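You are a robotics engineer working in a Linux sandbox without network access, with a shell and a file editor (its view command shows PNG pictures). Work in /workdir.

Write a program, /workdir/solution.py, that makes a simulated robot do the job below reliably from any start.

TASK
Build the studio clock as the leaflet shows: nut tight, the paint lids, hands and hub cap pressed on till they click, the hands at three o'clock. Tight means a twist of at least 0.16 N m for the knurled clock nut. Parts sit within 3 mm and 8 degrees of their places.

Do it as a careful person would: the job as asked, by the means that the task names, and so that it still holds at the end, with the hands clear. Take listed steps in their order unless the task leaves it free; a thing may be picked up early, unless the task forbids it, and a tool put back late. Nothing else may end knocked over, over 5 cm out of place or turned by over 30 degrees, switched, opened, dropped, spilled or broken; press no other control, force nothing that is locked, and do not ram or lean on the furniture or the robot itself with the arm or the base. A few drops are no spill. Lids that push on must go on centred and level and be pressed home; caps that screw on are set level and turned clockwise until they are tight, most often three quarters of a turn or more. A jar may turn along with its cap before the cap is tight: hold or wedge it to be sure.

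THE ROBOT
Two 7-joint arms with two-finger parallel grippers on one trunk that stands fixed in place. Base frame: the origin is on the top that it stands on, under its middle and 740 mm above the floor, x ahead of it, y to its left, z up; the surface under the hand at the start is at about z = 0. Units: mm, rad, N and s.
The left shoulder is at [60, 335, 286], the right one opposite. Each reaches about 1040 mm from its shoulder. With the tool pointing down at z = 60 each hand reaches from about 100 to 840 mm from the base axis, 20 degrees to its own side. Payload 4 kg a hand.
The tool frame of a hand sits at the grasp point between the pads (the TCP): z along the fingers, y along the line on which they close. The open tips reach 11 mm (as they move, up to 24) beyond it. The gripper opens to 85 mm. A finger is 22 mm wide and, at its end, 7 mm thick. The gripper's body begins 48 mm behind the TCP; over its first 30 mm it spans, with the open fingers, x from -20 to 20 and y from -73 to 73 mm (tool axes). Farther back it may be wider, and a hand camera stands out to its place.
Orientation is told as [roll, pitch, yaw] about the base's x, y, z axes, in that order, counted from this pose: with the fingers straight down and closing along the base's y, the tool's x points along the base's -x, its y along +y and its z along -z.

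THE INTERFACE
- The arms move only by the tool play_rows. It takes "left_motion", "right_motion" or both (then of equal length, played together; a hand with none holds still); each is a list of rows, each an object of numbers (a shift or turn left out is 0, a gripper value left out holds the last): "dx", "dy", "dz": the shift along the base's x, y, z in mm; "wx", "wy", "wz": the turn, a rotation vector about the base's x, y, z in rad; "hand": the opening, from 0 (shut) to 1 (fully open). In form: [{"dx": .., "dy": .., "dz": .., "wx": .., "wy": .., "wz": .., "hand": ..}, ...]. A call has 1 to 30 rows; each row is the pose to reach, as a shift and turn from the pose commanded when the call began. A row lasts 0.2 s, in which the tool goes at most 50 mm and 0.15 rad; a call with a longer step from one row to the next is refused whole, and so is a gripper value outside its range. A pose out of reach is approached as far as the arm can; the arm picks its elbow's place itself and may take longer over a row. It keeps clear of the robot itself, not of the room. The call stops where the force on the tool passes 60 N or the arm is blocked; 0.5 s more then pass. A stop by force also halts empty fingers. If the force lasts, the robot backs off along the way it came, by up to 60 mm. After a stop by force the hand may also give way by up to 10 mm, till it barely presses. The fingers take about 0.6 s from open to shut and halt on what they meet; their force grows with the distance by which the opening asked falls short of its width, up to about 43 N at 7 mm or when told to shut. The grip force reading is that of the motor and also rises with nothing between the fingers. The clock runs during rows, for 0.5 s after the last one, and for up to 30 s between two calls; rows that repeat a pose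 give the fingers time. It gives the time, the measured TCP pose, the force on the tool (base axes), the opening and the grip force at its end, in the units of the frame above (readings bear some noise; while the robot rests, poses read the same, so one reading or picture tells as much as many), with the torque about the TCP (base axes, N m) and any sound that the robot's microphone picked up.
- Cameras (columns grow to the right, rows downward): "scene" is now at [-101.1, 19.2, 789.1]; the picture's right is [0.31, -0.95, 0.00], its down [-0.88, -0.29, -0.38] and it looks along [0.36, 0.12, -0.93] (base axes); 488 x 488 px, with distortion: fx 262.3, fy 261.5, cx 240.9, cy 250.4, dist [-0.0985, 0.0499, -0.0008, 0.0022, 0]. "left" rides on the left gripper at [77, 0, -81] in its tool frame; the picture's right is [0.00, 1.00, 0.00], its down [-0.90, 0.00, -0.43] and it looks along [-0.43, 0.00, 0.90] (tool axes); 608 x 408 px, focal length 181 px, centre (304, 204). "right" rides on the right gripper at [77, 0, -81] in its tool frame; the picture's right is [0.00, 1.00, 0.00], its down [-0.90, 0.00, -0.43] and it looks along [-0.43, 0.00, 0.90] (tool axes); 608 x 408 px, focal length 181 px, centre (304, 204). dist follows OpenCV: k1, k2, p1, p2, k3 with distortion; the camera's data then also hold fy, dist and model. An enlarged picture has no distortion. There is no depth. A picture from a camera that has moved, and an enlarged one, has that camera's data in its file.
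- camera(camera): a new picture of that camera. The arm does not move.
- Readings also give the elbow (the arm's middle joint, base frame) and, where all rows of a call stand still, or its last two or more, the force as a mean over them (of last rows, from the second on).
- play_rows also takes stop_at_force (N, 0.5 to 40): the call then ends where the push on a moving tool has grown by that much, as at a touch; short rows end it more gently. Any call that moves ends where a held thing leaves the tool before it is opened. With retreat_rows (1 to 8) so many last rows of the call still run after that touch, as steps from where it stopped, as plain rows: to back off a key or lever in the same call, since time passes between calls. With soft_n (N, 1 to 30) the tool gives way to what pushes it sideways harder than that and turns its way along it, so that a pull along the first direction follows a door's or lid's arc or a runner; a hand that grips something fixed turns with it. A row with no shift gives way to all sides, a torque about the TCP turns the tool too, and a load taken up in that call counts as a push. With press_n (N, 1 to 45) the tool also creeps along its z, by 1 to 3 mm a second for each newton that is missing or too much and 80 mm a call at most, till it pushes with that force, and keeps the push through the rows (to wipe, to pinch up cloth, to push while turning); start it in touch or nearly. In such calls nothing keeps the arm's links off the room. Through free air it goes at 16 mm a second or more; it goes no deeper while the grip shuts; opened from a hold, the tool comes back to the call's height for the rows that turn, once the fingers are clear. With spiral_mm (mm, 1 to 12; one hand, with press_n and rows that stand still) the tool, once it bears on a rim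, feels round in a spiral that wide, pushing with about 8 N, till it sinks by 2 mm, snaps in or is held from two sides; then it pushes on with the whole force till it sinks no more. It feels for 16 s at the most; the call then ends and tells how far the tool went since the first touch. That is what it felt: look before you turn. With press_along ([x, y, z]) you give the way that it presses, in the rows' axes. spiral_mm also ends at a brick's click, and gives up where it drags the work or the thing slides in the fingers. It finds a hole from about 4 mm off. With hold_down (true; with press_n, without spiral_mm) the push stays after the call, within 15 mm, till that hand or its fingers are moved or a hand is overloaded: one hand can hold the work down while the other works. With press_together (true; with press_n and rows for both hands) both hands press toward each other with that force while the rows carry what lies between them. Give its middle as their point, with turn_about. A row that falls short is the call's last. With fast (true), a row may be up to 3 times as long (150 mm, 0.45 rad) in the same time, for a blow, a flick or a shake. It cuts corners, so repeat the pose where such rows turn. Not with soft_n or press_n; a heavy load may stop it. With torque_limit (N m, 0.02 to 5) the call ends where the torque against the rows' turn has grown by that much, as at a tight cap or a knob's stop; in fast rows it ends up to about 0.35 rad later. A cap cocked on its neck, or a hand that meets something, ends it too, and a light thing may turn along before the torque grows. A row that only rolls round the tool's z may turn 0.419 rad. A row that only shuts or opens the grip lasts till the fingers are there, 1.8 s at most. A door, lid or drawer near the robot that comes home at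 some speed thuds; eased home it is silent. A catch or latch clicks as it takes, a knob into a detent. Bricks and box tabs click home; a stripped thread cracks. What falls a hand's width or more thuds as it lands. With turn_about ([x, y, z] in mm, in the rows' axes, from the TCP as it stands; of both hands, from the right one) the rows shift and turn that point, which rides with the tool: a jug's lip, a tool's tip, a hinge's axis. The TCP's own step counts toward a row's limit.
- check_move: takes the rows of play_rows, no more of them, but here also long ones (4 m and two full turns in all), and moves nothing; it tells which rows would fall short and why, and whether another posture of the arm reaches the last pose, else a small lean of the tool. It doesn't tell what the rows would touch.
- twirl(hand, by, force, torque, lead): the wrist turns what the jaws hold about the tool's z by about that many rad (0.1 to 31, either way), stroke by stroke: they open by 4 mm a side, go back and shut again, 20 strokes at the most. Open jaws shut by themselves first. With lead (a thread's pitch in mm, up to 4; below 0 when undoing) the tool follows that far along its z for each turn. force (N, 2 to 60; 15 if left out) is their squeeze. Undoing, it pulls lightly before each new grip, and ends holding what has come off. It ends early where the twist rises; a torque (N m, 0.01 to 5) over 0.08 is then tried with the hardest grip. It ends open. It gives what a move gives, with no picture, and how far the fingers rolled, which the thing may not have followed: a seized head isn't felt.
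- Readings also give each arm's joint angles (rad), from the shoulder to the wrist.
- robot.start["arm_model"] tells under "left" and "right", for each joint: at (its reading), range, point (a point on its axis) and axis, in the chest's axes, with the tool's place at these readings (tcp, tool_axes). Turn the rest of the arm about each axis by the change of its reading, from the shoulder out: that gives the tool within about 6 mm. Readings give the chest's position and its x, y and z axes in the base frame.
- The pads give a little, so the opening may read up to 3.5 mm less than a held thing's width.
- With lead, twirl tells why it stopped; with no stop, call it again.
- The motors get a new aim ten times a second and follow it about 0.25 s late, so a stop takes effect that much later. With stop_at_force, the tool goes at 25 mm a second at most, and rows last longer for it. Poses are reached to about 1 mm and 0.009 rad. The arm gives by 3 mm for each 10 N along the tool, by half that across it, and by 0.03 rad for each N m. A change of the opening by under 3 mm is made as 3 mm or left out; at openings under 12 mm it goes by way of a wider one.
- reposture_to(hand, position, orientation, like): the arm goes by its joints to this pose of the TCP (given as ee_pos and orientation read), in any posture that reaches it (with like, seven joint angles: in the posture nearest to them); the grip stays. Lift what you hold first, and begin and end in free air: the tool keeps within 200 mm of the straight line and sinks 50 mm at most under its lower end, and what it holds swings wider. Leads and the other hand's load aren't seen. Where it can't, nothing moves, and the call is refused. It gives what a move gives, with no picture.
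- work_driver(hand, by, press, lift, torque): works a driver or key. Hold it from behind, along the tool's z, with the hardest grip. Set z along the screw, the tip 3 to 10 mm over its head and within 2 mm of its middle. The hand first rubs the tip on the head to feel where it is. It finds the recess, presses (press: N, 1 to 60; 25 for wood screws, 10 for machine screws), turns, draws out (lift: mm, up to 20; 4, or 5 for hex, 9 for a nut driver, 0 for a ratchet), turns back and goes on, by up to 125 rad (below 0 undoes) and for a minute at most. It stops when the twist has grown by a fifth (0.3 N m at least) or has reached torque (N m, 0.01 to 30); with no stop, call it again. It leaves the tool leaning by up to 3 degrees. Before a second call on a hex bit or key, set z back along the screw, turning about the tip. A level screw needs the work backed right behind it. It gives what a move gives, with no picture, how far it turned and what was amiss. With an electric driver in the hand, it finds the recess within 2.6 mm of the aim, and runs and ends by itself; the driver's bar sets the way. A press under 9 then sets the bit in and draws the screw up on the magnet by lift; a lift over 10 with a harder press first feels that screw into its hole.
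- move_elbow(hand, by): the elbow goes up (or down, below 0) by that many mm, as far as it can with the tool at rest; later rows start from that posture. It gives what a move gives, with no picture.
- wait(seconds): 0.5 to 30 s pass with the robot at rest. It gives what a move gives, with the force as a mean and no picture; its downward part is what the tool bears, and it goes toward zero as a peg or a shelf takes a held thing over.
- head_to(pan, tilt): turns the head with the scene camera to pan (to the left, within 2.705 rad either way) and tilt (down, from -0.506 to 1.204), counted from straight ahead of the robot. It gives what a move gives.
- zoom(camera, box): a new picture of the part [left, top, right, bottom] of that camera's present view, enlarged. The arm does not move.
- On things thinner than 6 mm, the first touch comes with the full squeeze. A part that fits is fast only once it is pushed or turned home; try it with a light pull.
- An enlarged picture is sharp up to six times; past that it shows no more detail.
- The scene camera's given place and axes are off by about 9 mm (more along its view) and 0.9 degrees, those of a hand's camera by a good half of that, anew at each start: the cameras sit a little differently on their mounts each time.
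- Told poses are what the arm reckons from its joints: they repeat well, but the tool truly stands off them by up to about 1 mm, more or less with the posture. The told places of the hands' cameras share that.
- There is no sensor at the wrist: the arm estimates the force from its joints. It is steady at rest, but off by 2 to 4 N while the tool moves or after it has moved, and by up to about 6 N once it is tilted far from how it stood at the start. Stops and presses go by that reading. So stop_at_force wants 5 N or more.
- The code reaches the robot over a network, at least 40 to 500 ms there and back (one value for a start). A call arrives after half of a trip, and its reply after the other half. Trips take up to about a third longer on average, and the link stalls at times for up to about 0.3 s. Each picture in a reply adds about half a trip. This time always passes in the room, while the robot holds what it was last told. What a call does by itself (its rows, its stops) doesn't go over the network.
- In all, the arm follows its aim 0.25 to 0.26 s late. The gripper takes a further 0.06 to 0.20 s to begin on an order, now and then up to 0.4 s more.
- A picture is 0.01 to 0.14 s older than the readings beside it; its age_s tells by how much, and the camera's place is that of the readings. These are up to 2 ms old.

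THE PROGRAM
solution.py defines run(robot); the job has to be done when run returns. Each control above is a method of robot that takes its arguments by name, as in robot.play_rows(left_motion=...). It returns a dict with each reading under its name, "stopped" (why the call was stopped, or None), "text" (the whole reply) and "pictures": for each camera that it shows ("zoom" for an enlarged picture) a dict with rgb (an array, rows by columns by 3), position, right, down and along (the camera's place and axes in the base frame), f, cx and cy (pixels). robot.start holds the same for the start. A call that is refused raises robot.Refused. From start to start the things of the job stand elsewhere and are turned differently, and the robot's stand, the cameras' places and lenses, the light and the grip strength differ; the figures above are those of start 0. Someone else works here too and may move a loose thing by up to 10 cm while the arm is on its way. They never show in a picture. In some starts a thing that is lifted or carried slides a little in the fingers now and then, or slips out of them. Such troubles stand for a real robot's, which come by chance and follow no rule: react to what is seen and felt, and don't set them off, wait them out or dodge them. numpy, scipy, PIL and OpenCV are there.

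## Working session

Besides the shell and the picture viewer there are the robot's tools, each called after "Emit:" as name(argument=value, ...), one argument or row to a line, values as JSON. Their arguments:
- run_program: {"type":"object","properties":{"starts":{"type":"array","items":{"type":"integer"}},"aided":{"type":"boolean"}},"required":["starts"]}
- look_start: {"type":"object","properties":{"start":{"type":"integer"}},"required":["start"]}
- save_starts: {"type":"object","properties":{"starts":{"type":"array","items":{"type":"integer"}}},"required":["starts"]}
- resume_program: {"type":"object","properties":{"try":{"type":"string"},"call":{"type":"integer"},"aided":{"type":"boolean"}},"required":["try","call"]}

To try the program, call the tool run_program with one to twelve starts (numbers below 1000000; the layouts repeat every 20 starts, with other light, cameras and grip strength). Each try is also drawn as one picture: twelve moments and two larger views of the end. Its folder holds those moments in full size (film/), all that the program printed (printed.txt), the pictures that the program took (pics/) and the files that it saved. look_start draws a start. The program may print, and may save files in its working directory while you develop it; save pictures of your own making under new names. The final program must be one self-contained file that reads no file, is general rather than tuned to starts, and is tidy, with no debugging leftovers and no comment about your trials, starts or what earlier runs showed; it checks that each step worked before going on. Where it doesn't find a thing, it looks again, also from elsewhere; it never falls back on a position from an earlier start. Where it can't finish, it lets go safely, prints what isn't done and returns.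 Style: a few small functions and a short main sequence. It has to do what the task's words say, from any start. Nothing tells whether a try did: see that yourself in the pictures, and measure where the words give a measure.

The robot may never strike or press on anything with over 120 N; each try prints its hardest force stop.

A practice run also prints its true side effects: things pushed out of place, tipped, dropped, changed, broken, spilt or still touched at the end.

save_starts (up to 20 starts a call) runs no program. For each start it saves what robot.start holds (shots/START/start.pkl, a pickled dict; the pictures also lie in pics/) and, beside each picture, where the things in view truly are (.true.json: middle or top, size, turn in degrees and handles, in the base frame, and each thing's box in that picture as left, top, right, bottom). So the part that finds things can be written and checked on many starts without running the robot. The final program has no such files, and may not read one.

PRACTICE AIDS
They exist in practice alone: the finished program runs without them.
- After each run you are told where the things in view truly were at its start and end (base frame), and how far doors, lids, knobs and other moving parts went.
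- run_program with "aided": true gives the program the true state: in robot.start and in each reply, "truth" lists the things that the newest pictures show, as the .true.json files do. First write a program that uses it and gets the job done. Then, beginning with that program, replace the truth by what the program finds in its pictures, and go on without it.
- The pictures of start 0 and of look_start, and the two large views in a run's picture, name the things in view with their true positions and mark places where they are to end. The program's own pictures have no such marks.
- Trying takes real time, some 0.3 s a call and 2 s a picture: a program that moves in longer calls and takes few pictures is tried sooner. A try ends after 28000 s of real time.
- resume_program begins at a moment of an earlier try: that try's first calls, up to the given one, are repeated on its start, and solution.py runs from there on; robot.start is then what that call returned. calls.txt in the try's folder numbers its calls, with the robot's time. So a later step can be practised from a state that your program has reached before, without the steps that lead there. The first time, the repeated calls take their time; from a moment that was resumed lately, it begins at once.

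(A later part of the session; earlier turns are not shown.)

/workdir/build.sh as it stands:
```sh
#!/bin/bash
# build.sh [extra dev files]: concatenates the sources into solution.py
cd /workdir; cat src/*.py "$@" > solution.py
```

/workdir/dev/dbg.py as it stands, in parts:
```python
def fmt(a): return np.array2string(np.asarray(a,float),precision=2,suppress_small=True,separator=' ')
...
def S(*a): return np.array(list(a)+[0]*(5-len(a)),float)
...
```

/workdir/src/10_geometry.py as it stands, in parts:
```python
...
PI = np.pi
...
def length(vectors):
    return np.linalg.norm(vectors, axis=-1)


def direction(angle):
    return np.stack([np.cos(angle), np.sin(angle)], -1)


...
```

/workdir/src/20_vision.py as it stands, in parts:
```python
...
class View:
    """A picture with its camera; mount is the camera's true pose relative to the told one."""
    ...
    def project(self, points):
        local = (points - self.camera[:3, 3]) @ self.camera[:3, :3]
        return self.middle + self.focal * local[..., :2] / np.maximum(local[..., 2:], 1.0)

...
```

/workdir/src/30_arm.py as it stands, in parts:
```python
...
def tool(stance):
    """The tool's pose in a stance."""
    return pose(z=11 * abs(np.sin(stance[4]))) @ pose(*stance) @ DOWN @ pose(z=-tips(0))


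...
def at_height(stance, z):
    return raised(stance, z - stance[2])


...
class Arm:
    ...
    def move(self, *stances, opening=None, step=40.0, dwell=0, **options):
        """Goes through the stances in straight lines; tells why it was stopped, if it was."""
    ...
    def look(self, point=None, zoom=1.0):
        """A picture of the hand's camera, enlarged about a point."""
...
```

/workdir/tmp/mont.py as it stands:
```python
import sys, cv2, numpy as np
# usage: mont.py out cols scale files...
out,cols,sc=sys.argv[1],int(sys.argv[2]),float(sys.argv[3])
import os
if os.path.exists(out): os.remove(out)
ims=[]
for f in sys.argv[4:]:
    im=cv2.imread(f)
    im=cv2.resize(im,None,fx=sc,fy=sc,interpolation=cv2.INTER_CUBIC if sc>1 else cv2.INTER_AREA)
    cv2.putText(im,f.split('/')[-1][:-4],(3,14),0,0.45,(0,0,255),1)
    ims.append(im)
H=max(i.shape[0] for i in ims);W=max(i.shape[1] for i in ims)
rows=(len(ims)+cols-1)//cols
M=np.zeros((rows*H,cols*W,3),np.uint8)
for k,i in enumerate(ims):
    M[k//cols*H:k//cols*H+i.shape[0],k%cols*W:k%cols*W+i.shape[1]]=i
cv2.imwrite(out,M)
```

```bash
cd /workdir; ls runs/031_start13 runs/031_start13/pics | head -40; cat runs/031_start13/log.txt runs/031_start0/log.txt | cut -c1-150; python3 tmp/mont.py tmp/m.png 5 0.62 $(ls runs/031_start0/pics/*.png | tail -n +4 | head -20)
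```

```text
runs/031_start13:
calls.txt
film
film.png
log.txt
pics
printed.txt
solution.py
truth.json

runs/031_start13/pics:
000_left.json
000_left.png
000_right.json
000_right.png
000_scene.json
000_scene.png
008_left.json
008_left.png
009_zoom.json
009_zoom.png
010_zoom.json
010_zoom.png
011_zoom.json
011_zoom.png
012_zoom.json
012_zoom.png
015_left.json
015_left.png
016_zoom.json
016_zoom.png
017_zoom.json
017_zoom.png
018_zoom.json
018_zoom.png
019_zoom.json
019_zoom.png
022_left.json
022_left.png
023_zoom.json
left [404.9  422.9  310.     6.28   0.  ] e0.4 elb[111.1 329.1 703.1] q[ 0.14  0.12  0.46  1.66 -0.05  1.38 -2.81] None
right [376.   18.6 310.    0.    0. ] e0.4 elb[ 172. -219.  676.] q[ 0.81  0.38 -0.03  1.29  0.01  1.46  2.3 ] None
right [ 330.   -150.    310.     -1.57    0.  ] e0.7 elb[  74.  -324.1  705.9] q[ 0.76  0.03  0.19  1.74 -0.01  1.37  0.99] None
left [330.   900.   310.     1.57   0.  ] e1.0 elb[193.9 637.  540. ] q[-1.14  0.92 -0.07  0.32  0.06  1.91  2.69] None
left [330.   540.   310.     1.57   0.  ] e0.8 elb[ 78.9 361.  705.1] q[-0.87  0.09 -0.22  1.68  0.02  1.38  2.21] None
left [330.   180.   310.     1.57   0.  ] e0.4 elb[ 67.8 340.2 707. ] q[-0.28  0.04 -0.81  1.75  0.03  1.37  1.04] None
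right [ 330.   -400.    310.     -1.57    0.  ] e0.7 elb[  25.  -357.   703.8] q[ 0.5  -0.11  0.68  1.85  0.07  1.38  1.73] None
left [330.   640.   310.     3.14   0.  ] e0.8 elb[128.  405.9 694. ] q[-0.79  0.24  0.1   1.49 -0.02  1.41  0.88] None
left [249.   640.   200.     1.52   0.  ] e0.3 elb[ 98.9 417.  695.9] q[-1.1   0.23 -0.08  1.89  0.02  1.03  2.63] None
left [249.   640.    65.     1.52   0.  ] e0.4 elb[145.  501.2 660.9] q[-1.08  0.47 -0.07  2.09  0.05  0.59  2.6 ] None
left [249.   640.    65.     2.67   0.  ] e0.2 elb[182.  477.9 660. ] q[-0.85  0.47  0.24  2.1  -0.19  0.59  1.7 ] None
left [249.   640.    65.     3.82   0.  ] e0.2 elb[227.  454.2 652. ] q[-0.61  0.51  0.57  2.11 -0.46  0.64  0.82] None
left [249.   640.    65.     4.97   0.  ] e0.7 elb[277.3 432.1 632.1] q[-0.41  0.59  0.88  2.11 -0.68  0.75 -0.1 ] None
left [249.   640.    65.     6.12   0.  ] e0.1 elb[336.  409.  594.1] q[-0.25  0.74  1.17  2.12 -0.89  0.92 -1.03] None
left [330.   940.   310.     1.57   0.  ] e21.4 elb[206.  665.9 491.8] q[-1.15  1.05  0.27  0.04 -0.26  2.05  2.45] Noneleft [430.  162.4 310.    0.  
right [ 473.1 -268.3  310.     0.     0. ] e0.6 elb[ 197.  -417.2  673.9] q[-0.52  0.41 -0.99  1.45  0.34  1.46  2.67] None
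right [ 330.   -279.    310.     -1.57    0.  ] e0.8 elb[  22.  -309.9  704. ] q[-0.65 -0.09 -0.74  1.83 -0.06  1.37  1.49] None
left [330.   441.   310.     1.57   0.  ] e0.7 elb[ 44.1 326.  706.1] q[-0.57 -0.04 -0.17  1.81 -0.01  1.37  1.98] None
right [330.    81.   310.    -1.57   0.  ] e0.6 elb[ 261.1 -226.1  640.2] q[ 0.51  0.58 -0.91  1.19  0.45  1.57  0.24] None
right [ 330.   -279.    310.     -1.57    0.  ] e0.4 elb[  22.  -306.1  704.1] q[-0.73 -0.1  -0.81  1.83 -0.07  1.38  1.51] None
right [ 330.   -400.    310.     -1.57    0.  ] e0.8 elb[  34.9 -311.   705. ] q[-0.84 -0.07 -0.53  1.83 -0.04  1.37  1.89] None
left [330.   181.   310.     3.14   0.  ] e0.4 elb[ 66.  336.9 707.2] q[-0.09  0.02 -0.6   1.75  0.01  1.37 -0.51] None
left [269.   181.   200.    -0.14   0.  ] e0.5 elb[ 57.1 336.  707.2] q[ 0.    0.   -0.6   2.15 -0.    0.99  2.67] None
left [269.   181.    65.    -0.14   0.  ] e0.7 elb[202.9 304.1 681. ] q[ 0.22  0.36 -0.48  2.4   0.37  0.45  2.25] None
left [269.   181.    65.     1.01   0.  ] e0.3 elb[180.  274.1 685. ] q[ 0.47  0.32 -0.17  2.41  0.14  0.42  1.36] None
left [269.   181.    65.     2.16   0.  ] e0.3 elb[158.1 244.9 686. ] q[ 0.76  0.31  0.17  2.42 -0.12  0.41  0.49] None
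left [269.   181.    65.     3.31   0.  ] e0.5 elb[138.1 214.  682.9] q[ 1.02  0.33  0.51  2.43 -0.38  0.45 -0.36] None
left [269.   181.    65.     4.46   0.  ] e0.1 elb[115.9 177.3 673.9] q[ 1.26  0.39  0.83  2.44 -0.6   0.51 -1.26] None
left [330.   481.   310.     1.57   0.  ] e0.7 elb[ 96.1 662.9 539.8] q[ 1.66 -0.93  0.97  1.79  0.77  1.9   0.93] None
right [269.   181.   200.     0.69   0.  ] e0.7 elb[ 302.9 -129.   565.1] q[ 0.72  0.86 -1.04  1.19  0.72  1.46  2.17] None
right [269.   181.    65.     0.69   0.  ] e0.2 elb[ 333.1 -104.8  513.9] q[ 0.71  1.01 -0.96  1.39  0.85  1.18  2.05] None
right [269.   181.    65.    -0.46   0.  ] e1.1 elb[291.  -94.1 546.9] q[ 0.82  0.91 -0.7   1.39  0.62  1.07  1.05] None
right [269.   181.    65.    -1.61   0.  ] e0.4 elb[249.  -81.9 569. ] q[ 0.94  0.84 -0.44  1.4   0.39  0.99  0.06] None
right [269.   181.    65.    -2.76   0.  ] e0.4 elb[200.9 -66.  581.9] q[ 1.1   0.79 -0.14  1.41  0.12  0.94 -0.89] None
right [269.   181.    65.    -3.91   0.  ] e0.6 elb[153.  -46.2 582. ] q[ 1.27  0.79  0.16  1.42 -0.14  0.95 -1.84] None
right [ 330.   -450.    310.     -1.57    0.  ] e0.5 elb[  19.1 -449.1  687. ] q[ 1.17 -0.32  1.25  1.83  0.31  1.42  1.59] None
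```

View /workdir/tmp/m.png

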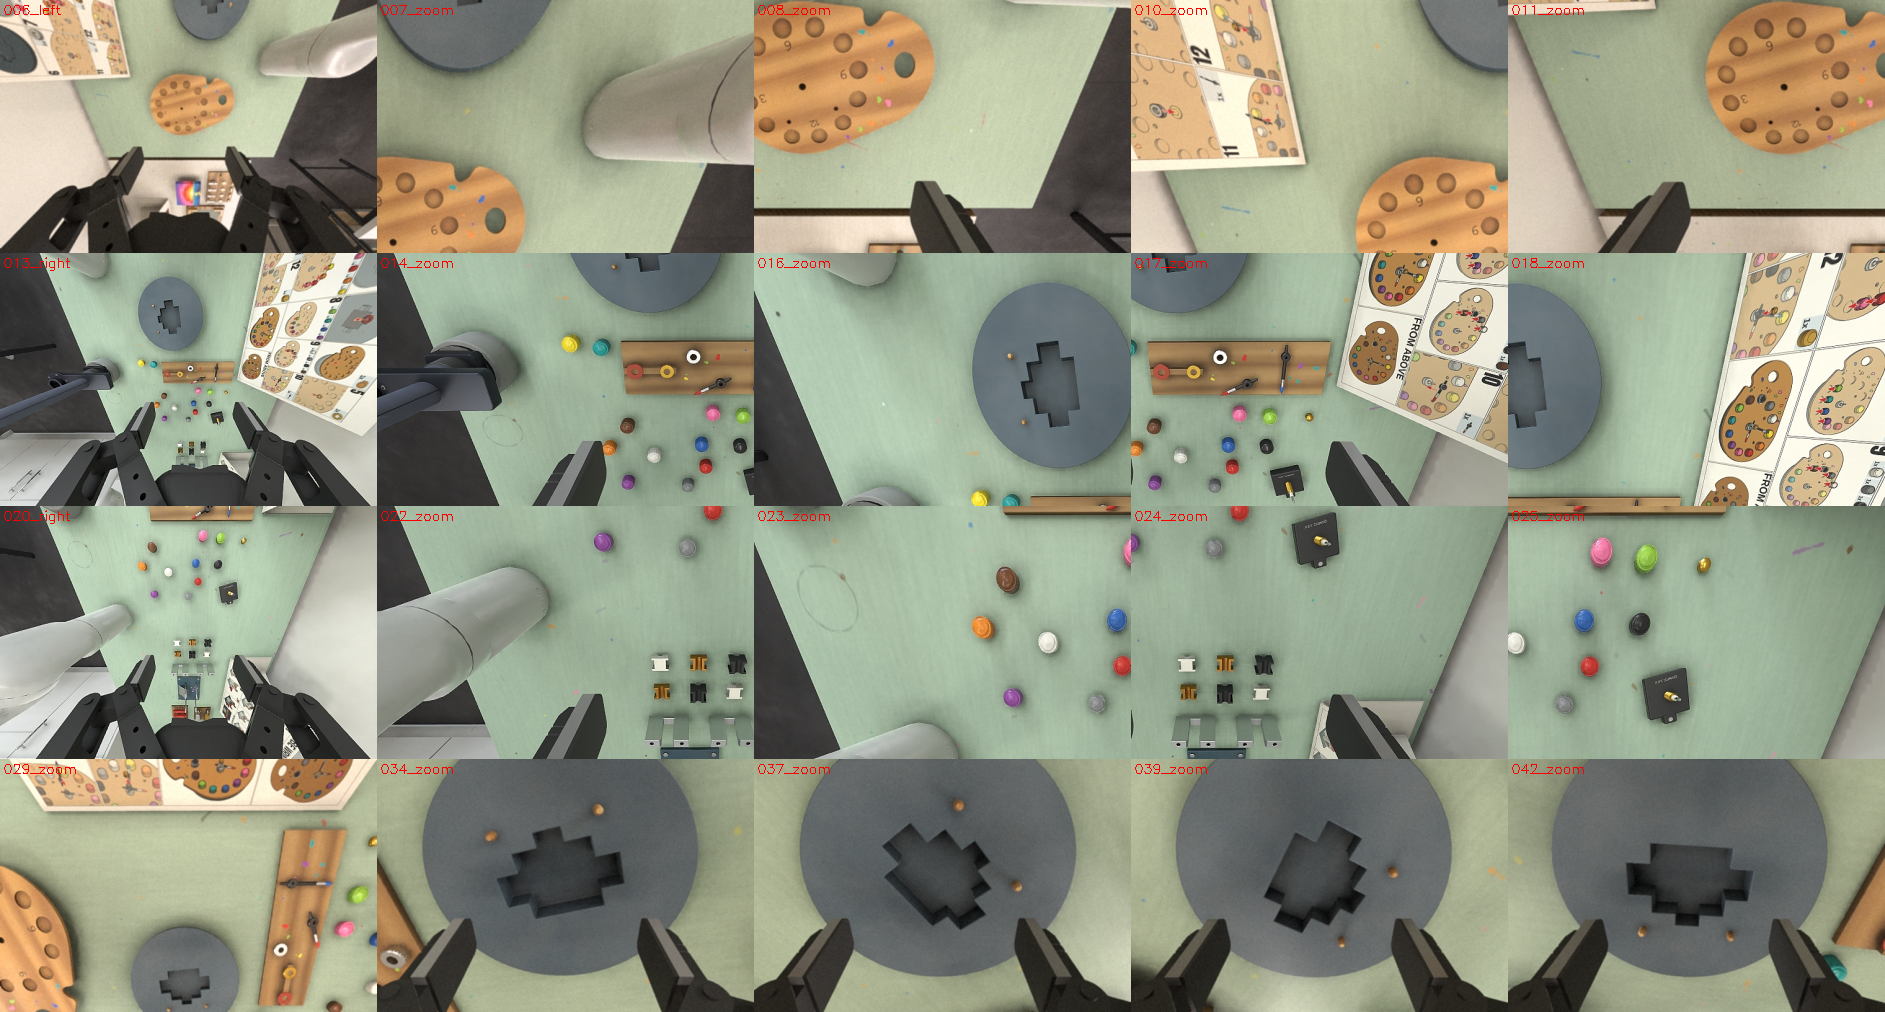

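```bash
cd /workdir
cat > dev/c1.py <<'E'
import json
def within(A,spot,near,far):
    d=np.array(spot[:2],float)-A.shoulder; n=length(d); return A.shoulder+d*np.clip(n,near,far)/n
def az(A,p): return np.arctan2(*(np.array(p[:2])-A.shoulder)[::-1])
def run(robot):
    TR={}
    def note(r):
        for t in r.get('truth',[]): TR[t['name']]=t
    for f in ('camera','zoom'):
        def w(*a,_f=getattr(robot,f),**k):
            r=_f(*a,**k); note(r); return r
        setattr(robot,f,w)
    note(robot.start); L,R=Arm(robot,'left'),Arm(robot,'right'); b=TR['clock back']['centre']; log=[]
    def mv(A,*s,**k):
        r=A.move(*s,**k); e=length(A.now[:3,3]-tool(A.stance)[:3,3]); q=A.reply[A.side+'_joint angles']
        log.append(f"{A.side} {fmt(s[-1])} e{e:.1f} elb{fmt(A.elbow)} q{fmt(q)} {r}")
        if r or e>3: print(log[-1])
    def park(A): mv(A,S(400,A.shoulder[1]+150*A.sign,max(200,A.stance[2]),A.sign*2.),S(*(A.shoulder+420*direction(A.sign*1.2)),200,A.sign*2.7))
    for A in (L,R): mv(A,at_height(A.stance,300))
    park(R); last=L
    for k,y in enumerate((b[1]+260,b[1]-100,b[1]-460)):
        A=L if y>100 else R
        if A is not last: park(last); last=A
        mv(A,S(*within(A,(330,y),390,620),300,A.sign*PI/2),dwell=1); A.look()
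        for x in (160,470):
            for dy in (-110,110): A.look(np.array([x,y+dy,0]),2.5)
    park(last)
    u=View(robot.start['pictures']['scene']).project(np.array([b[0]+370,b[1]-10,120])); h=robot.start['pictures']['scene']['f']*.3
    robot.zoom(camera='scene',box=[u[0]-h,u[1]-h,u[0]+h,u[1]+h])
    for A in (L,R):
        if length(b[:2]-A.shoulder)>800: continue
        p=within(A,b,250,690); phi=az(A,p)
        for k in range(5):
            y=phi+A.sign*(.5+k*1.15)
            if k==0: mv(A,S(400,A.shoulder[1]+150*A.sign,200,A.sign*2.),S(350,A.shoulder[1],130,A.sign*1.5),S(*p,110,y))
            mv(A,S(*p,65,y),dwell=2); A.look(np.array([*b[:2],20]),2)
        mv(A,at_height(A.stance,110),S(350,A.shoulder[1],130,A.sign*2.)); park(A)
    json.dump(TR,open('truth.json','w')); open('log.txt','w').write('\n'.join(log))
E
./build.sh dev/dbg.py dev/c1.py; python3 -c "import solution"
```

```text
(no output)
```

Emit:
run_program(
  starts=[0,1,2,3,4,5,6,7,8,9],
  aided=true,
)

```text
start 0: the program crashed; ended at 71 s after 40 calls; force stops 0; side effects: none; picture: runs/032_start0/film.png
truly, at the start (base frame, mm): clock back middle [269.0, 181.0, 15.0], turned 96.0 degrees; clock movement middle [465.0, -249.0, 31.0], turned -164.0 degrees; rubber gasket middle [240.0, -10.0, 17.0], turned -90.0 degrees; wooden palette middle [317.0, 469.0, 34.0], turned 17.0 degrees; brass washer middle [290.0, -10.0, 17.0], turned -90.0 degrees; knurled clock nut middle [331.0, 14.0, 13.0], turned 11.0 degrees; yellow paint lid middle [146.0, 33.0, 11.0], turned -41.0 degrees; orange paint lid middle [179.0, -164.0, 11.0], turned 160.0 degrees; red paint lid middle [356.0, -208.0, 11.0], turned 40.0 degrees; pink paint lid middle [365.0, -90.0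, 11.0], turned -104.0 degrees; purple paint lid middle [206.0, -248.0, 11.0], turned -165.0 degrees; blue paint lid middle [347.0, -157.0, 11.0], turned -76.0 degrees; teal paint lid middle [191.0, 27.0, 11.0], turned -101.0 degrees; green paint lid middle [416.0, -96.0, 11.0], turned -118.0 degrees; brown paint lid middle [217.0, -116.0, 11.0], turned -62.0 degrees; black paint lid middle [417.0, -161.0, 11.0], turned -83.0 degrees
truly, at the end (base frame, mm): clock back middle [269.0, 181.0, 15.0], turned 96.0 degrees; clock movement middle [465.0, -249.0, 31.0], turned -164.0 degrees; rubber gasket middle [240.0, -10.0, 17.0], turned -90.0 degrees; wooden palette middle [317.0, 469.0, 34.0], turned 17.0 degrees; brass washer middle [290.0, -10.0, 17.0], turned -90.0 degrees; knurled clock nut middle [331.0, 14.0, 13.0], turned 11.0 degrees; yellow paint lid middle [146.0, 33.0, 11.0], turned -41.0 degrees; orange paint lid middle [179.0, -164.0, 11.0], turned 160.0 degrees; red paint lid middle [356.0, -208.0, 11.0], turned 40.0 degrees; pink paint lid middle [365.0, -90.0, 11.0], turned -104.0 degrees; purple paint lid middle [206.0, -248.0, 11.0], turned -165.0 degrees; blue paint lid middle [347.0, -157.0, 11.0], turned -76.0 degrees; teal paint lid middle [191.0, 27.0, 11.0], turned -101.0 degrees; green paint lid middle [416.0, -96.0, 11.0], turned -118.0 degrees; brown paint lid middle [217.0, -116.0, 11.0], turned -62.0 degrees; black paint lid middle [417.0, -161.0, 11.0], turned -83.0 degrees
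right [ 212.19 -726.46  200.     -2.7     0.  ] e154.5 elb[ 303. -300.  628.] q[-3.06 -0.61 -1.57  1.74 -0.61  1.43  2.37] None
Traceback (most recent call last):
  File "solution.py", line 489, in run
    if k==0: mv(A,S(400,A.shoulder[1]+150*A.sign,200,A.sign*2.),S(350,A.shoulder[1],130,A.sign*1.5),S(*p,110,y))
             ~~^^^^^^^^^^^^^^^^^^^^^^^^^^^^^^^^^^^^^^^^^^^^^^^^^^^^^^^^^^^^^^^^^^^^^^^^^^^^^^^^^^^^^^^^^^^^^^^^^
  File "solution.py", line 469, in mv
    r=A.move(*s,**k); e=length(A.now[:3,3]-tool(A.stance)[:3,3]); q=A.reply[A.side+'_joint angles']
  File "solution.py", line 368, in move
    stopped = self.play(rows, **options)["stopped"]
              ~~~~~~~~~^^^^^^^^^^^^^^^^^
  File "solution.py", line 343, in play
    return self.read(self.robot.play_rows(**{self.side + "_motion": rows}, **options))
                     ~~~~~~~~~~~~~~~~~~~~^^^^^^^^^^^^^^^^^^^^^^^^^^^^^^^^^^^^^^^^^^^^
Refused: row 1 steps farther than a row can; nothing moved

start 1: the program ran to its end; ended at 109 s after 53 calls; force stops 0; side effects: none; picture: runs/032_start1/film.png
truly, at the start (base frame, mm): clock back middle [228.0, 162.0, 15.0], turned -10.0 degrees; clock movement middle [531.0, -337.0, 31.0], turned 68.0 degrees; rubber gasket middle [228.0, -40.0, 17.0], turned -93.0 degrees; wooden palette middle [316.0, 457.0, 34.0], turned 12.0 degrees; brass washer middle [278.0, -42.0, 17.0], turned -93.0 degrees; knurled clock nut middle [327.0, -18.0, 13.0], turned -137.0 degrees; yellow paint lid middle [133.0, -38.0, 11.0], turned -134.0 degrees; orange paint lid middle [125.0, -282.0, 11.0], turned -86.0 degrees; red paint lid middle [328.0, -272.0, 11.0], turned -77.0 degrees; pink paint lid middle [364.0, -131.0, 11.0], turned -86.0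 degrees; purple paint lid middle [275.0, -359.0, 11.0], turned -26.0 degrees; blue paint lid middle [325.0, -200.0, 11.0], turned 141.0 degrees; teal paint lid middle [248.0, -131.0, 11.0], turned -104.0 degrees; green paint lid middle [478.0, -155.0, 11.0], turned -84.0 degrees; brown paint lid middle [186.0, -275.0, 11.0], turned 160.0 degrees; black paint lid middle [371.0, -226.0, 11.0], turned -95.0 degrees
truly, at the end (base frame, mm): clock back middle [228.0, 162.0, 15.0], turned -10.0 degrees; clock movement middle [531.0, -337.0, 31.0], turned 68.0 degrees; rubber gasket middle [228.0, -40.0, 17.0], turned -93.0 degrees; wooden palette middle [316.0, 457.0, 34.0], turned 12.0 degrees; knurled clock nut middle [327.0, -18.0, 13.0], turned -137.0 degrees; yellow paint lid middle [133.0, -38.0, 11.0], turned -134.0 degrees; orange paint lid middle [125.0, -282.0, 11.0], turned -86.0 degrees; red paint lid middle [328.0, -272.0, 11.0], turned -77.0 degrees; pink paint lid middle [364.0, -131.0, 11.0], turned -86.0 degrees; purple paint lid middle [275.0, -359.0, 11.0], turned -26.0 degrees; blue paint lid middle [325.0, -200.0, 11.0], turned 141.0 degrees; teal paint lid middle [248.0, -131.0, 11.0], turned -104.0 degrees; green paint lid middle [478.0, -155.0, 11.0], turned -84.0 degrees; brown paint lid middle [186.0, -275.0, 11.0], turned 160.0 degrees; black paint lid middle [371.0, -226.0, 11.0], turned -95.0 degrees; grey paint lid middle [446.0, -228.0, 11.0], turned -112.0 degrees

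start 2: the program ran to its end; ended at 102 s after 54 calls; force stops 0; side effects: none; picture: runs/032_start2/film.png
truly, at the start (base frame, mm): clock back middle [290.0, 256.0, 15.0], turned 140.0 degrees; clock movement middle [569.0, -76.0, 31.0], turned -99.0 degrees; rubber gasket middle [240.0, 40.0, 17.0], turned -90.0 degrees; wooden palette middle [259.0, 558.0, 34.0], turned -12.0 degrees; brass washer middle [290.0, 40.0, 17.0], turned -90.0 degrees; knurled clock nut middle [337.0, 40.0, 13.0], turned -90.0 degrees; yellow paint lid middle [220.0, -52.0, 11.0], turned -110.0 degrees; orange paint lid middle [181.0, -171.0, 11.0], turned 54.0 degrees; red paint lid middle [229.0, -106.0, 11.0], turned -160.0 degrees; pink paint lid middle [367.0, -51.0, 11.0], turned -89.0 degrees; purple paint lid middle [259.0, -177.0, 11.0], turned 125.0 degrees; blue paint lid middle [356.0, -132.0, 11.0], turned -94.0 degrees; teal paint lid middle [269.0, -39.0, 11.0], turned 31.0 degrees; green paint lid middle [462.0, -66.0, 11.0], turned -91.0 degrees; brown paint lid middle [113.0, -41.0, 11.0], turned -38.0 degrees; black paint lid middle [400.0, -124.0, 11.0], turned -54.0 degrees
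truly, at the end (base frame, mm): clock back middle [290.0, 256.0, 15.0], turned 140.0 degrees; clock movement middle [569.0, -76.0, 31.0], turned -99.0 degrees; rubber gasket middle [240.0, 40.0, 17.0], turned -90.0 degrees; wooden palette middle [259.0, 558.0, 34.0], turned -12.0 degrees; brass washer middle [290.0, 40.0, 17.0], turned -90.0 degrees; knurled clock nut middle [337.0, 40.0, 13.0], turned -90.0 degrees; yellow paint lid middle [220.0, -52.0, 11.0], turned -110.0 degrees; orange paint lid middle [181.0, -171.0, 11.0], turned 54.0 degrees; red paint lid middle [229.0, -106.0, 11.0], turned -160.0 degrees; pink paint lid middle [367.0, -51.0, 11.0], turned -89.0 degrees; purple paint lid middle [259.0, -177.0, 11.0], turned 125.0 degrees; blue paint lid middle [356.0, -132.0, 11.0], turned -94.0 degrees; teal paint lid middle [269.0, -39.0, 11.0], turned 31.0 degrees; green paint lid middle [462.0, -66.0, 11.0], turned -91.0 degrees; brown paint lid middle [113.0, -41.0, 11.0], turned -38.0 degrees; black paint lid middle [400.0, -124.0, 11.0], turned -54.0 degrees

start 3: the program ran to its end; ended at 100 s after 54 calls; force stops 0; side effects: none; picture: runs/032_start3/film.png
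truly, at the start (base frame, mm): clock back middle [301.0, 399.0, 15.0], turned 156.0 degrees; clock movement middle [10.0, 132.0, 31.0], turned 55.0 degrees; rubber gasket middle [190.0, 190.0, 17.0], turned -90.0 degrees; wooden palette middle [197.0, 714.0, 34.0], turned 18.0 degrees; brass washer middle [240.0, 190.0, 17.0], turned -90.0 degrees; knurled clock nut middle [287.0, 190.0, 13.0], turned -90.0 degrees; yellow paint lid middle [186.0, 94.0, 11.0], turned -78.0 degrees; orange paint lid middle [78.0, 32.0, 11.0], turned -49.0 degrees; red paint lid middle [355.0, 10.0, 11.0], turned 81.0 degrees; pink paint lid middle [303.0, 108.0, 11.0], turned -90.0 degrees; purple paint lid middle [219.0, -33.0, 11.0], turned -10.0 degrees; blue paint lid middle [309.0, 57.0, 11.0], turned -53.0 degrees; teal paint lid middle [262.0, 102.0, 11.0], turned -97.0 degrees; green paint lid middle [345.0, 106.0, 11.0], turned -93.0 degrees; brown paint lid middle [153.0, 22.0, 11.0], turned -96.0 degrees; black paint lid middle [440.0, 51.0, 11.0], turned -116.0 degrees
truly, at the end (base frame, mm): clock back middle [301.0, 399.0, 15.0], turned 156.0 degrees; clock movement middle [10.0, 132.0, 31.0], turned 55.0 degrees; rubber gasket middle [190.0, 190.0, 17.0], turned -90.0 degrees; wooden palette middle [197.0, 714.0, 34.0], turned 18.0 degrees; brass washer middle [240.0, 190.0, 17.0], turned -90.0 degrees; knurled clock nut middle [287.0, 190.0, 13.0], turned -90.0 degrees; yellow paint lid middle [186.0, 94.0, 11.0], turned -78.0 degrees; orange paint lid middle [78.0, 32.0, 11.0], turned -49.0 degrees; red paint lid middle [355.0, 10.0, 11.0], turned 81.0 degrees; pink paint lid middle [303.0, 108.0, 11.0], turned -90.0 degrees; purple paint lid middle [219.0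, -33.0, 11.0], turned -10.0 degrees; blue paint lid middle [309.0, 57.0, 11.0], turned -53.0 degrees; teal paint lid middle [262.0, 102.0, 11.0], turned -97.0 degrees; green paint lid middle [345.0, 106.0, 11.0], turned -93.0 degrees; brown paint lid middle [153.0, 22.0, 11.0], turned -96.0 degrees; black paint lid middle [440.0, 51.0, 11.0], turned -116.0 degrees

start 4: the program ran to its end; ended at 106 s after 53 calls; force stops 0; side effects: none; picture: runs/032_start4/film.png
truly, at the start (base frame, mm): clock back middle [293.0, 301.0, 15.0], turned 169.0 degrees; clock movement middle [497.0, -18.0, 31.0], turned 139.0 degrees; rubber gasket middle [129.0, 105.0, 17.0], turned -92.0 degrees; wooden palette middle [306.0, 604.0, 34.0], turned -2.0 degrees; brass washer middle [179.0, 103.0, 17.0], turned -92.0 degrees; knurled clock nut middle [223.0, 127.0, 13.0], turned 125.0 degrees; yellow paint lid middle [151.0, 19.0, 11.0], turned -108.0 degrees; orange paint lid middle [155.0, -166.0, 11.0], turned 116.0 degrees; red paint lid middle [401.0, -175.0, 11.0], turned -166.0 degrees; pink paint lid middle [353.0, 19.0, 11.0], turned -74.0 degrees; purple paint lid middle [268.0, -96.0, 11.0], turned -80.0 degrees; blue paint lid middle [458.0, 58.0, 11.0], turned -94.0 degrees; teal paint lid middle [249.0, -6.0, 11.0], turned -80.0 degrees; green paint lid middle [399.0, 19.0, 11.0], turned -68.0 degrees; brown paint lid middle [296.0, 9.0, 11.0], turned -176.0 degrees; black paint lid middle [396.0, -89.0, 11.0], turned 119.0 degrees
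truly, at the end (base frame, mm): clock back middle [293.0, 301.0, 15.0], turned 169.0 degrees; clock movement middle [497.0, -18.0, 31.0], turned 139.0 degrees; rubber gasket middle [129.0, 105.0, 17.0], turned -92.0 degrees; wooden palette middle [306.0, 604.0, 34.0], turned -2.0 degrees; brass washer middle [179.0, 103.0, 17.0], turned -92.0 degrees; knurled clock nut middle [223.0, 127.0, 13.0], turned 125.0 degrees; yellow paint lid middle [151.0, 19.0, 11.0], turned -108.0 degrees; orange paint lid middle [155.0, -166.0, 11.0], turned 116.0 degrees; red paint lid middle [401.0, -175.0, 11.0], turned -166.0 degrees; pink paint lid middle [353.0, 19.0, 11.0], turned -74.0 degrees; purple paint lid middle [268.0, -96.0, 11.0], turned -80.0 degrees; blue paint lid middle [458.0, 58.0, 11.0], turned -94.0 degrees; teal paint lid middle [249.0, -6.0, 11.0], turned -80.0 degrees; green paint lid middle [399.0, 19.0, 11.0], turned -68.0 degrees; brown paint lid middle [296.0, 9.0, 11.0], turned -176.0 degrees; black paint lid middle [396.0, -89.0, 11.0], turned 119.0 degrees

start 5: the program ran to its end; ended at 91 s after 54 calls; force stops 0; side effects: none; picture: runs/032_start5/film.png
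truly, at the start (base frame, mm): clock back middle [297.0, 248.0, 15.0], turned -64.0 degrees; clock movement middle [496.0, -143.0, 31.0], turned 103.0 degrees; rubber gasket middle [226.0, 38.0, 17.0], turned -87.0 degrees; wooden palette middle [275.0, 524.0, 34.0], turned -7.0 degrees; brass washer middle [275.0, 41.0, 17.0], turned -87.0 degrees; knurled clock nut middle [337.0, 2.0, 13.0], turned -110.0 degrees; yellow paint lid middle [110.0, 11.0, 11.0], turned 61.0 degrees; orange paint lid middle [155.0, -96.0, 11.0], turned -77.0 degrees; red paint lid middle [253.0, -46.0, 11.0], turned 73.0 degrees; pink paint lid middle [368.0, -50.0, 11.0], turned -91.0 degrees; purple paint lid middle [375.0, -201.0, 11.0], turned 38.0 degrees; blue paint lid middle [370.0, -151.0, 11.0], turned 2.0 degrees; teal paint lid middle [303.0, -50.0, 11.0], turned -99.0 degrees; green paint lid middle [414.0, -52.0, 11.0], turned -93.0 degrees; brown paint lid middle [282.0, -178.0, 11.0], turned 65.0 degrees; black paint lid middle [485.0, -78.0, 11.0], turned -96.0 degrees
truly, at the end (base frame, mm): clock back middle [297.0, 248.0, 15.0], turned -64.0 degrees; clock movement middle [496.0, -143.0, 31.0], turned 103.0 degrees; rubber gasket middle [226.0, 38.0, 17.0], turned -87.0 degrees; wooden palette middle [275.0, 524.0, 34.0], turned -7.0 degrees; brass washer middle [275.0, 41.0, 17.0], turned -87.0 degrees; knurled clock nut middle [337.0, 2.0, 13.0], turned -110.0 degrees; yellow paint lid middle [110.0, 11.0, 11.0], turned 61.0 degrees; orange paint lid middle [155.0, -96.0, 11.0], turned -77.0 degrees; red paint lid middle [253.0, -46.0, 11.0], turned 73.0 degrees; pink paint lid middle [368.0, -50.0, 11.0], turned -91.0 degrees; purple paint lid middle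 [375.0, -201.0, 11.0], turned 38.0 degrees; blue paint lid middle [370.0, -151.0, 11.0], turned 2.0 degrees; teal paint lid middle [303.0, -50.0, 11.0], turned -99.0 degrees; green paint lid middle [414.0, -52.0, 11.0], turned -93.0 degrees; brown paint lid middle [282.0, -178.0, 11.0], turned 65.0 degrees; black paint lid middle [485.0, -78.0, 11.0], turned -96.0 degrees

start 6: the program ran to its end; ended at 98 s after 53 calls; force stops 0; side effects: none; picture: runs/032_start6/film.png
truly, at the start (base frame, mm): clock back middle [241.0, 215.0, 15.0], turned -169.0 degrees; clock movement middle [629.0, -180.0, 31.0], turned -173.0 degrees; rubber gasket middle [171.0, 6.0, 17.0], turned -94.0 degrees; wooden palette middle [245.0, 517.0, 34.0], turned 1.0 degrees; brass washer middle [221.0, 2.0, 17.0], turned -94.0 degrees; knurled clock nut middle [210.0, 46.0, 13.0], turned -35.0 degrees; yellow paint lid middle [119.0, -18.0, 11.0], turned 101.0 degrees; orange paint lid middle [202.0, -282.0, 11.0], turned 112.0 degrees; red paint lid middle [247.0, -116.0, 11.0], turned -101.0 degrees; pink paint lid middle [356.0, -96.0, 11.0], turned -97.0 degrees; purple paint lid middle [193.0, -234.0, 11.0], turned -146.0 degrees; blue paint lid middle [360.0, -182.0, 11.0], turned 165.0 degrees; teal paint lid middle [309.0, -85.0, 11.0], turned -89.0 degrees; green paint lid middle [474.0, -101.0, 11.0], turned -67.0 degrees; brown paint lid middle [125.0, -121.0, 11.0], turned -125.0 degrees; black paint lid middle [418.0, -199.0, 11.0], turned 172.0 degrees
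truly, at the end (base frame, mm): clock back middle [241.0, 215.0, 15.0], turned -169.0 degrees; clock movement middle [629.0, -180.0, 31.0], turned -173.0 degrees; rubber gasket middle [171.0, 6.0, 17.0], turned -94.0 degrees; wooden palette middle [245.0, 517.0, 34.0], turned 1.0 degrees; brass washer middle [221.0, 2.0, 17.0], turned -94.0 degrees; knurled clock nut middle [210.0, 46.0, 13.0], turned -35.0 degrees; yellow paint lid middle [119.0, -18.0, 11.0], turned 101.0 degrees; orange paint lid middle [202.0, -282.0, 11.0], turned 112.0 degrees; red paint lid middle [247.0, -116.0, 11.0], turned -101.0 degrees; pink paint lid middle [356.0, -96.0, 11.0], turned -97.0 degrees; purple paint lid middle [193.0, -234.0, 11.0], turned -146.0 degrees; blue paint lid middle [360.0, -182.0, 11.0], turned 165.0 degrees; teal paint lid middle [309.0, -85.0, 11.0], turned -89.0 degrees; green paint lid middle [474.0, -101.0, 11.0], turned -67.0 degrees; brown paint lid middle [125.0, -121.0, 11.0], turned -125.0 degrees; black paint lid middle [418.0, -199.0, 11.0], turned 172.0 degrees

start 7: the program ran to its end; ended at 121 s after 54 calls; force stops 0; side effects: none; picture: runs/032_start7/film.png
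truly, at the start (base frame, mm): clock back middle [267.0, 279.0, 15.0], turned -109.0 degrees; clock movement middle [507.0, -45.0, 31.0], turned 142.0 degrees; rubber gasket middle [132.0, 53.0, 17.0], turned -88.0 degrees; wooden palette middle [337.0, 547.0, 34.0], turned 1.0 degrees; knurled clock nut middle [184.0, 11.0, 13.0], turned 110.0 degrees; yellow paint lid middle [167.0, -40.0, 11.0], turned -164.0 degrees; orange paint lid middle [100.0, -83.0, 11.0], turned -95.0 degrees; red paint lid middle [430.0, -146.0, 11.0], turned 70.0 degrees; pink paint lid middle [486.0, 36.0, 11.0], turned -3.0 degrees; purple paint lid middle [338.0, -201.0, 11.0], turned 21.0 degrees; blue paint lid middle [351.0, -123.0, 11.0], turned -78.0 degrees; teal paint lid middle [226.0, -62.0, 11.0], turned -56.0 degrees; green paint lid middle [346.0, -53.0, 11.0], turned -104.0 degrees; brown paint lid middle [258.0, -126.0, 11.0], turned -4.0 degrees; black paint lid middle [431.0, -57.0, 11.0], turned -126.0 degrees; grey paint lid middle [317.0, -249.0, 11.0], turned -146.0 degrees
truly, at the end (base frame, mm): clock back middle [196.0, 216.0, 15.0], turned -108.0 degrees; clock movement middle [507.0, -45.0, 31.0], turned 142.0 degrees; rubber gasket middle [132.0, 53.0, 17.0], turned -88.0 degrees; wooden palette middle [337.0, 547.0, 34.0], turned 1.0 degrees; brass washer middle [182.0, 54.0, 17.0], turned -88.0 degrees; knurled clock nut middle [184.0, 11.0, 13.0], turned 110.0 degrees; yellow paint lid middle [167.0, -40.0, 11.0], turned -164.0 degrees; orange paint lid middle [100.0, -83.0, 11.0], turned -95.0 degrees; red paint lid middle [430.0, -146.0, 11.0], turned 70.0 degrees; pink paint lid middle [486.0, 36.0, 11.0], turned -3.0 degrees; purple paint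 lid middle [338.0, -201.0, 11.0], turned 21.0 degrees; blue paint lid middle [351.0, -123.0, 11.0], turned -78.0 degrees; teal paint lid middle [226.0, -62.0, 11.0], turned -56.0 degrees; green paint lid middle [346.0, -53.0, 11.0], turned -104.0 degrees; brown paint lid middle [258.0, -126.0, 11.0], turned -4.0 degrees; black paint lid middle [431.0, -57.0, 11.0], turned -126.0 degrees

start 8: the program ran to its end; ended at 96 s after 53 calls; force stops 0; side effects: none; picture: runs/032_start8/film.png
truly, at the start (base frame, mm): clock back middle [243.0, 162.0, 15.0], turned 27.0 degrees; clock movement middle [430.0, -307.0, 31.0], turned -45.0 degrees; rubber gasket middle [200.0, -55.0, 17.0], turned -90.0 degrees; wooden palette middle [319.0, 474.0, 34.0], turned -14.0 degrees; brass washer middle [250.0, -56.0, 17.0], turned -90.0 degrees; knurled clock nut middle [249.0, -95.0, 13.0], turned 59.0 degrees; yellow paint lid middle [187.0, -143.0, 11.0], turned -101.0 degrees; orange paint lid middle [70.0, -208.0, 11.0], turned -90.0 degrees; red paint lid middle [356.0, -283.0, 11.0], turned -83.0 degrees; pink paint lid middle [361.0, -154.0, 11.0], turned -101.0 degrees; purple paint lid middle [260.0, -233.0, 11.0], turned -95.0 degrees; blue paint lid middle [470.0, -184.0, 11.0], turned -65.0 degrees; teal paint lid middle [318.0, -142.0, 11.0], turned -98.0 degrees; green paint lid middle [420.0, -136.0, 11.0], turned -89.0 degrees; brown paint lid middle [204.0, -231.0, 11.0], turned 167.0 degrees; black paint lid middle [383.0, -230.0, 11.0], turned -80.0 degrees
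truly, at the end (base frame, mm): clock back middle [243.0, 162.0, 15.0], turned 27.0 degrees; clock movement middle [430.0, -307.0, 31.0], turned -45.0 degrees; rubber gasket middle [200.0, -55.0, 17.0], turned -90.0 degrees; wooden palette middle [319.0, 474.0, 34.0], turned -14.0 degrees; knurled clock nut middle [249.0, -95.0, 13.0], turned 59.0 degrees; yellow paint lid middle [187.0, -143.0, 11.0], turned -101.0 degrees; orange paint lid middle [70.0, -208.0, 11.0], turned -90.0 degrees; red paint lid middle [356.0, -283.0, 11.0], turned -83.0 degrees; pink paint lid middle [361.0, -154.0, 11.0], turned -101.0 degrees; purple paint lid middle [260.0, -233.0, 11.0], turned -95.0 degrees; blue paint lid middle [470.0, -184.0, 11.0], turned -65.0 degrees; teal paint lid middle [318.0, -142.0, 11.0], turned -98.0 degrees; green paint lid middle [420.0, -136.0, 11.0], turned -89.0 degrees; brown paint lid middle [204.0, -231.0, 11.0], turned 167.0 degrees; black paint lid middle [383.0, -230.0, 11.0], turned -80.0 degrees; grey paint lid middle [562.0, -195.0, 11.0], turned -58.0 degrees

start 9: the program ran to its end; ended at 97 s after 54 calls; force stops 0; side effects: none; picture: runs/032_start9/film.png
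truly, at the start (base frame, mm): clock back middle [324.0, 220.0, 15.0], turned 158.0 degrees; clock movement middle [432.0, -325.0, 31.0], turned 74.0 degrees; rubber gasket middle [229.0, 17.0, 17.0], turned -89.0 degrees; wooden palette middle [317.0, 504.0, 34.0], turned -1.0 degrees; brass washer middle [279.0, 18.0, 17.0], turned -89.0 degrees; knurled clock nut middle [326.0, 19.0, 13.0], turned -89.0 degrees; yellow paint lid middle [178.0, 55.0, 11.0], turned -107.0 degrees; orange paint lid middle [195.0, -222.0, 11.0], turned -99.0 degrees; red paint lid middle [366.0, -220.0, 11.0], turned -63.0 degrees; pink paint lid middle [354.0, -79.0, 11.0], turned -80.0 degrees; purple paint lid middle [314.0, -252.0, 11.0], turned -113.0 degrees; blue paint lid middle [462.0, -67.0, 11.0], turned -92.0 degrees; teal paint lid middle [207.0, -96.0, 11.0], turned -94.0 degrees; green paint lid middle [411.0, -93.0, 11.0], turned -70.0 degrees; brown paint lid middle [146.0, -102.0, 11.0], turned 41.0 degrees; black paint lid middle [373.0, -136.0, 11.0], turned -81.0 degrees
truly, at the end (base frame, mm): clock back middle [324.0, 220.0, 15.0], turned 158.0 degrees; clock movement middle [432.0, -325.0, 31.0], turned 74.0 degrees; rubber gasket middle [229.0, 17.0, 17.0], turned -89.0 degrees; wooden palette middle [317.0, 504.0, 34.0], turned -1.0 degrees; brass washer middle [279.0, 18.0, 17.0], turned -89.0 degrees; knurled clock nut middle [326.0, 19.0, 13.0], turned -89.0 degrees; yellow paint lid middle [178.0, 55.0, 11.0], turned -107.0 degrees; orange paint lid middle [195.0, -222.0, 11.0], turned -99.0 degrees; red paint lid middle [366.0, -220.0, 11.0], turned -63.0 degrees; pink paint lid middle [354.0, -79.0, 11.0], turned -80.0 degrees; purple paint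 lid middle [314.0, -252.0, 11.0], turned -113.0 degrees; blue paint lid middle [462.0, -67.0, 11.0], turned -92.0 degrees; teal paint lid middle [207.0, -96.0, 11.0], turned -94.0 degrees; green paint lid middle [411.0, -93.0, 11.0], turned -70.0 degrees; brown paint lid middle [146.0, -102.0, 11.0], turned 41.0 degrees; black paint lid middle [373.0, -136.0, 11.0], turned -81.0 degrees
```

```bash
cd /workdir; for n in 1 8 9; do grep -E "^right" runs/032_start$n/log.txt | cut -c1-125 | head -8; echo; done; cat runs/032_start*/log.txt | awk -F'q\\[' '{split($2,a," "); if (a[2]<0.05) print}' | cut -c1-125 | sort | awk 'NR%4==0' | head -20
```

```text
right [ 424.4 -339.9  300.    -0.     0. ] e0.6 elb[ 202.2 -562.2  607.1] q[ 2.08 -0.72  1.33  1.68  0.7   1.64  2.37] None
right [ 212.19 -726.46  200.     -2.7     0.  ] e0.1 elb[ -11.9 -535.9  646.1] q[ 1.17 -0.56  2.04  1.73  0.53  1.19  1.17] N
right [330.    62.   300.    -1.57   0.  ] e1.0 elb[ 143.  -187.9  672.9] q[ 1.08  0.4   0.18  1.3  -0.07  1.45  0.67] None
right [ 446.39 -282.05  300.     -1.57    0.  ] e0.4 elb[ 138.9 -298.   698.1] q[ 0.45  0.2   0.41  1.59 -0.08  1.37  1.54] N
right [ 212.19 -726.46  200.     -2.7     0.  ] e0.4 elb[ 215.  -438.9  661.9] q[-0.57  0.45  0.93  1.73 -0.4   1.16  2.05] N
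right [228.   162.   110.     0.74   0.  ] e0.4 elb[182. -96. 614.] q[ 1.11  0.68 -0.21  1.49  0.15  1.    2.52] None
right [228.   162.    65.     0.74   0.  ] e0.2 elb[190.9 -79.1 597. ] q[ 1.11  0.74 -0.21  1.53  0.18  0.89  2.51] None
right [228.   162.    65.    -0.41   0.  ] e0.3 elb[143.  -63.1 600. ] q[ 1.29  0.72  0.08  1.55 -0.08  0.87  1.56] None

right [ 426.9 -336.7  300.     0.     0. ] e0.2 elb[ 194.9 -550.2  618.1] q[ 2.08 -0.68  1.38  1.68  0.66  1.6   2.42] None
right [ 212.19 -726.46  200.     -2.7     0.  ] e0.6 elb[   3.1 -526.   653.9] q[ 1.21 -0.52  2.13  1.73  0.47  1.17  1.23] N
right [330.    62.   300.    -1.57   0.  ] e0.9 elb[ 147.9 -193.   674. ] q[ 1.03  0.4   0.1   1.31 -0.04  1.44  0.64] None
right [ 446.39 -282.05  300.     -1.57    0.  ] e1.1 elb[ 138.1 -302.1  697.9] q[ 0.41  0.19  0.37  1.6  -0.07  1.36  1.53] N
right [ 212.19 -726.46  200.     -2.7     0.  ] e1.1 elb[ 206.  -439.   664.9] q[-0.6   0.44  0.87  1.72 -0.36  1.15  2.01] N
right [243.   162.   110.     0.72   0.  ] e0.3 elb[198.9 -99.9 610. ] q[ 1.05  0.7  -0.28  1.47  0.21  1.01  2.49] None
right [243.   162.    65.     0.72   0.  ] e0.5 elb[208. -83. 592.] q[ 1.05  0.76 -0.27  1.51  0.23  0.9   2.47] None
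right [243.   162.    65.    -0.43   0.  ] e0.2 elb[159.1 -66.  598. ] q[ 1.23  0.73  0.03  1.52 -0.02  0.88  1.51] None

right [ 509.8 -188.5  300.    -0.     0. ] e0.7 elb[ 258.1 -375.9  653.8] q[-0.19  0.52 -0.85  1.29  0.38  1.5   2.52] None
right [ 212.19 -726.46  200.     -2.7     0.  ] e1.2 elb[ 105.1 -470.9  680. ] q[-1.23  0.36 -0.03  1.7   0.01  1.09  1.64] N
right [ 427.89 -205.56  300.     -1.57    0.  ] e1.1 elb[ 162.1 -363.9  692.9] q[-0.25  0.27 -0.75  1.57  0.18  1.38  1.06] N
right [ 212.19 -726.46  200.     -2.7     0.  ] e1.3 elb[  97.  -473.   679.9] q[-1.28  0.36 -0.1   1.7   0.04  1.09  1.61] N
right [324.   220.   110.     0.63   0.  ] e1.4 elb[325. -89. 507.] q[ 0.76  1.03 -0.92  1.08  0.77  1.35  2.21] None
right [324.   220.    65.     0.63   0.  ] e0.6 elb[332.  -81.  488.2] q[ 0.76  1.08 -0.89  1.12  0.8   1.27  2.18] None
right [324.   220.    65.    -0.52   0.  ] e0.3 elb[304.1 -72.  511.2] q[ 0.83  1.01 -0.68  1.12  0.61  1.2   1.14] None
right [324.   220.    65.    -1.67   0.  ] e0.8 elb[269.9 -58.9 530. ] q[ 0.93  0.96 -0.43  1.13  0.39  1.13  0.11] None

right [ 426.9 -336.7  300.     0.     0. ] e0.2 elb[ 194.9 -550.2  618.1] q[ 2.08 -0.68  1.38  1.68  0.66  1.6   2.42] None
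```

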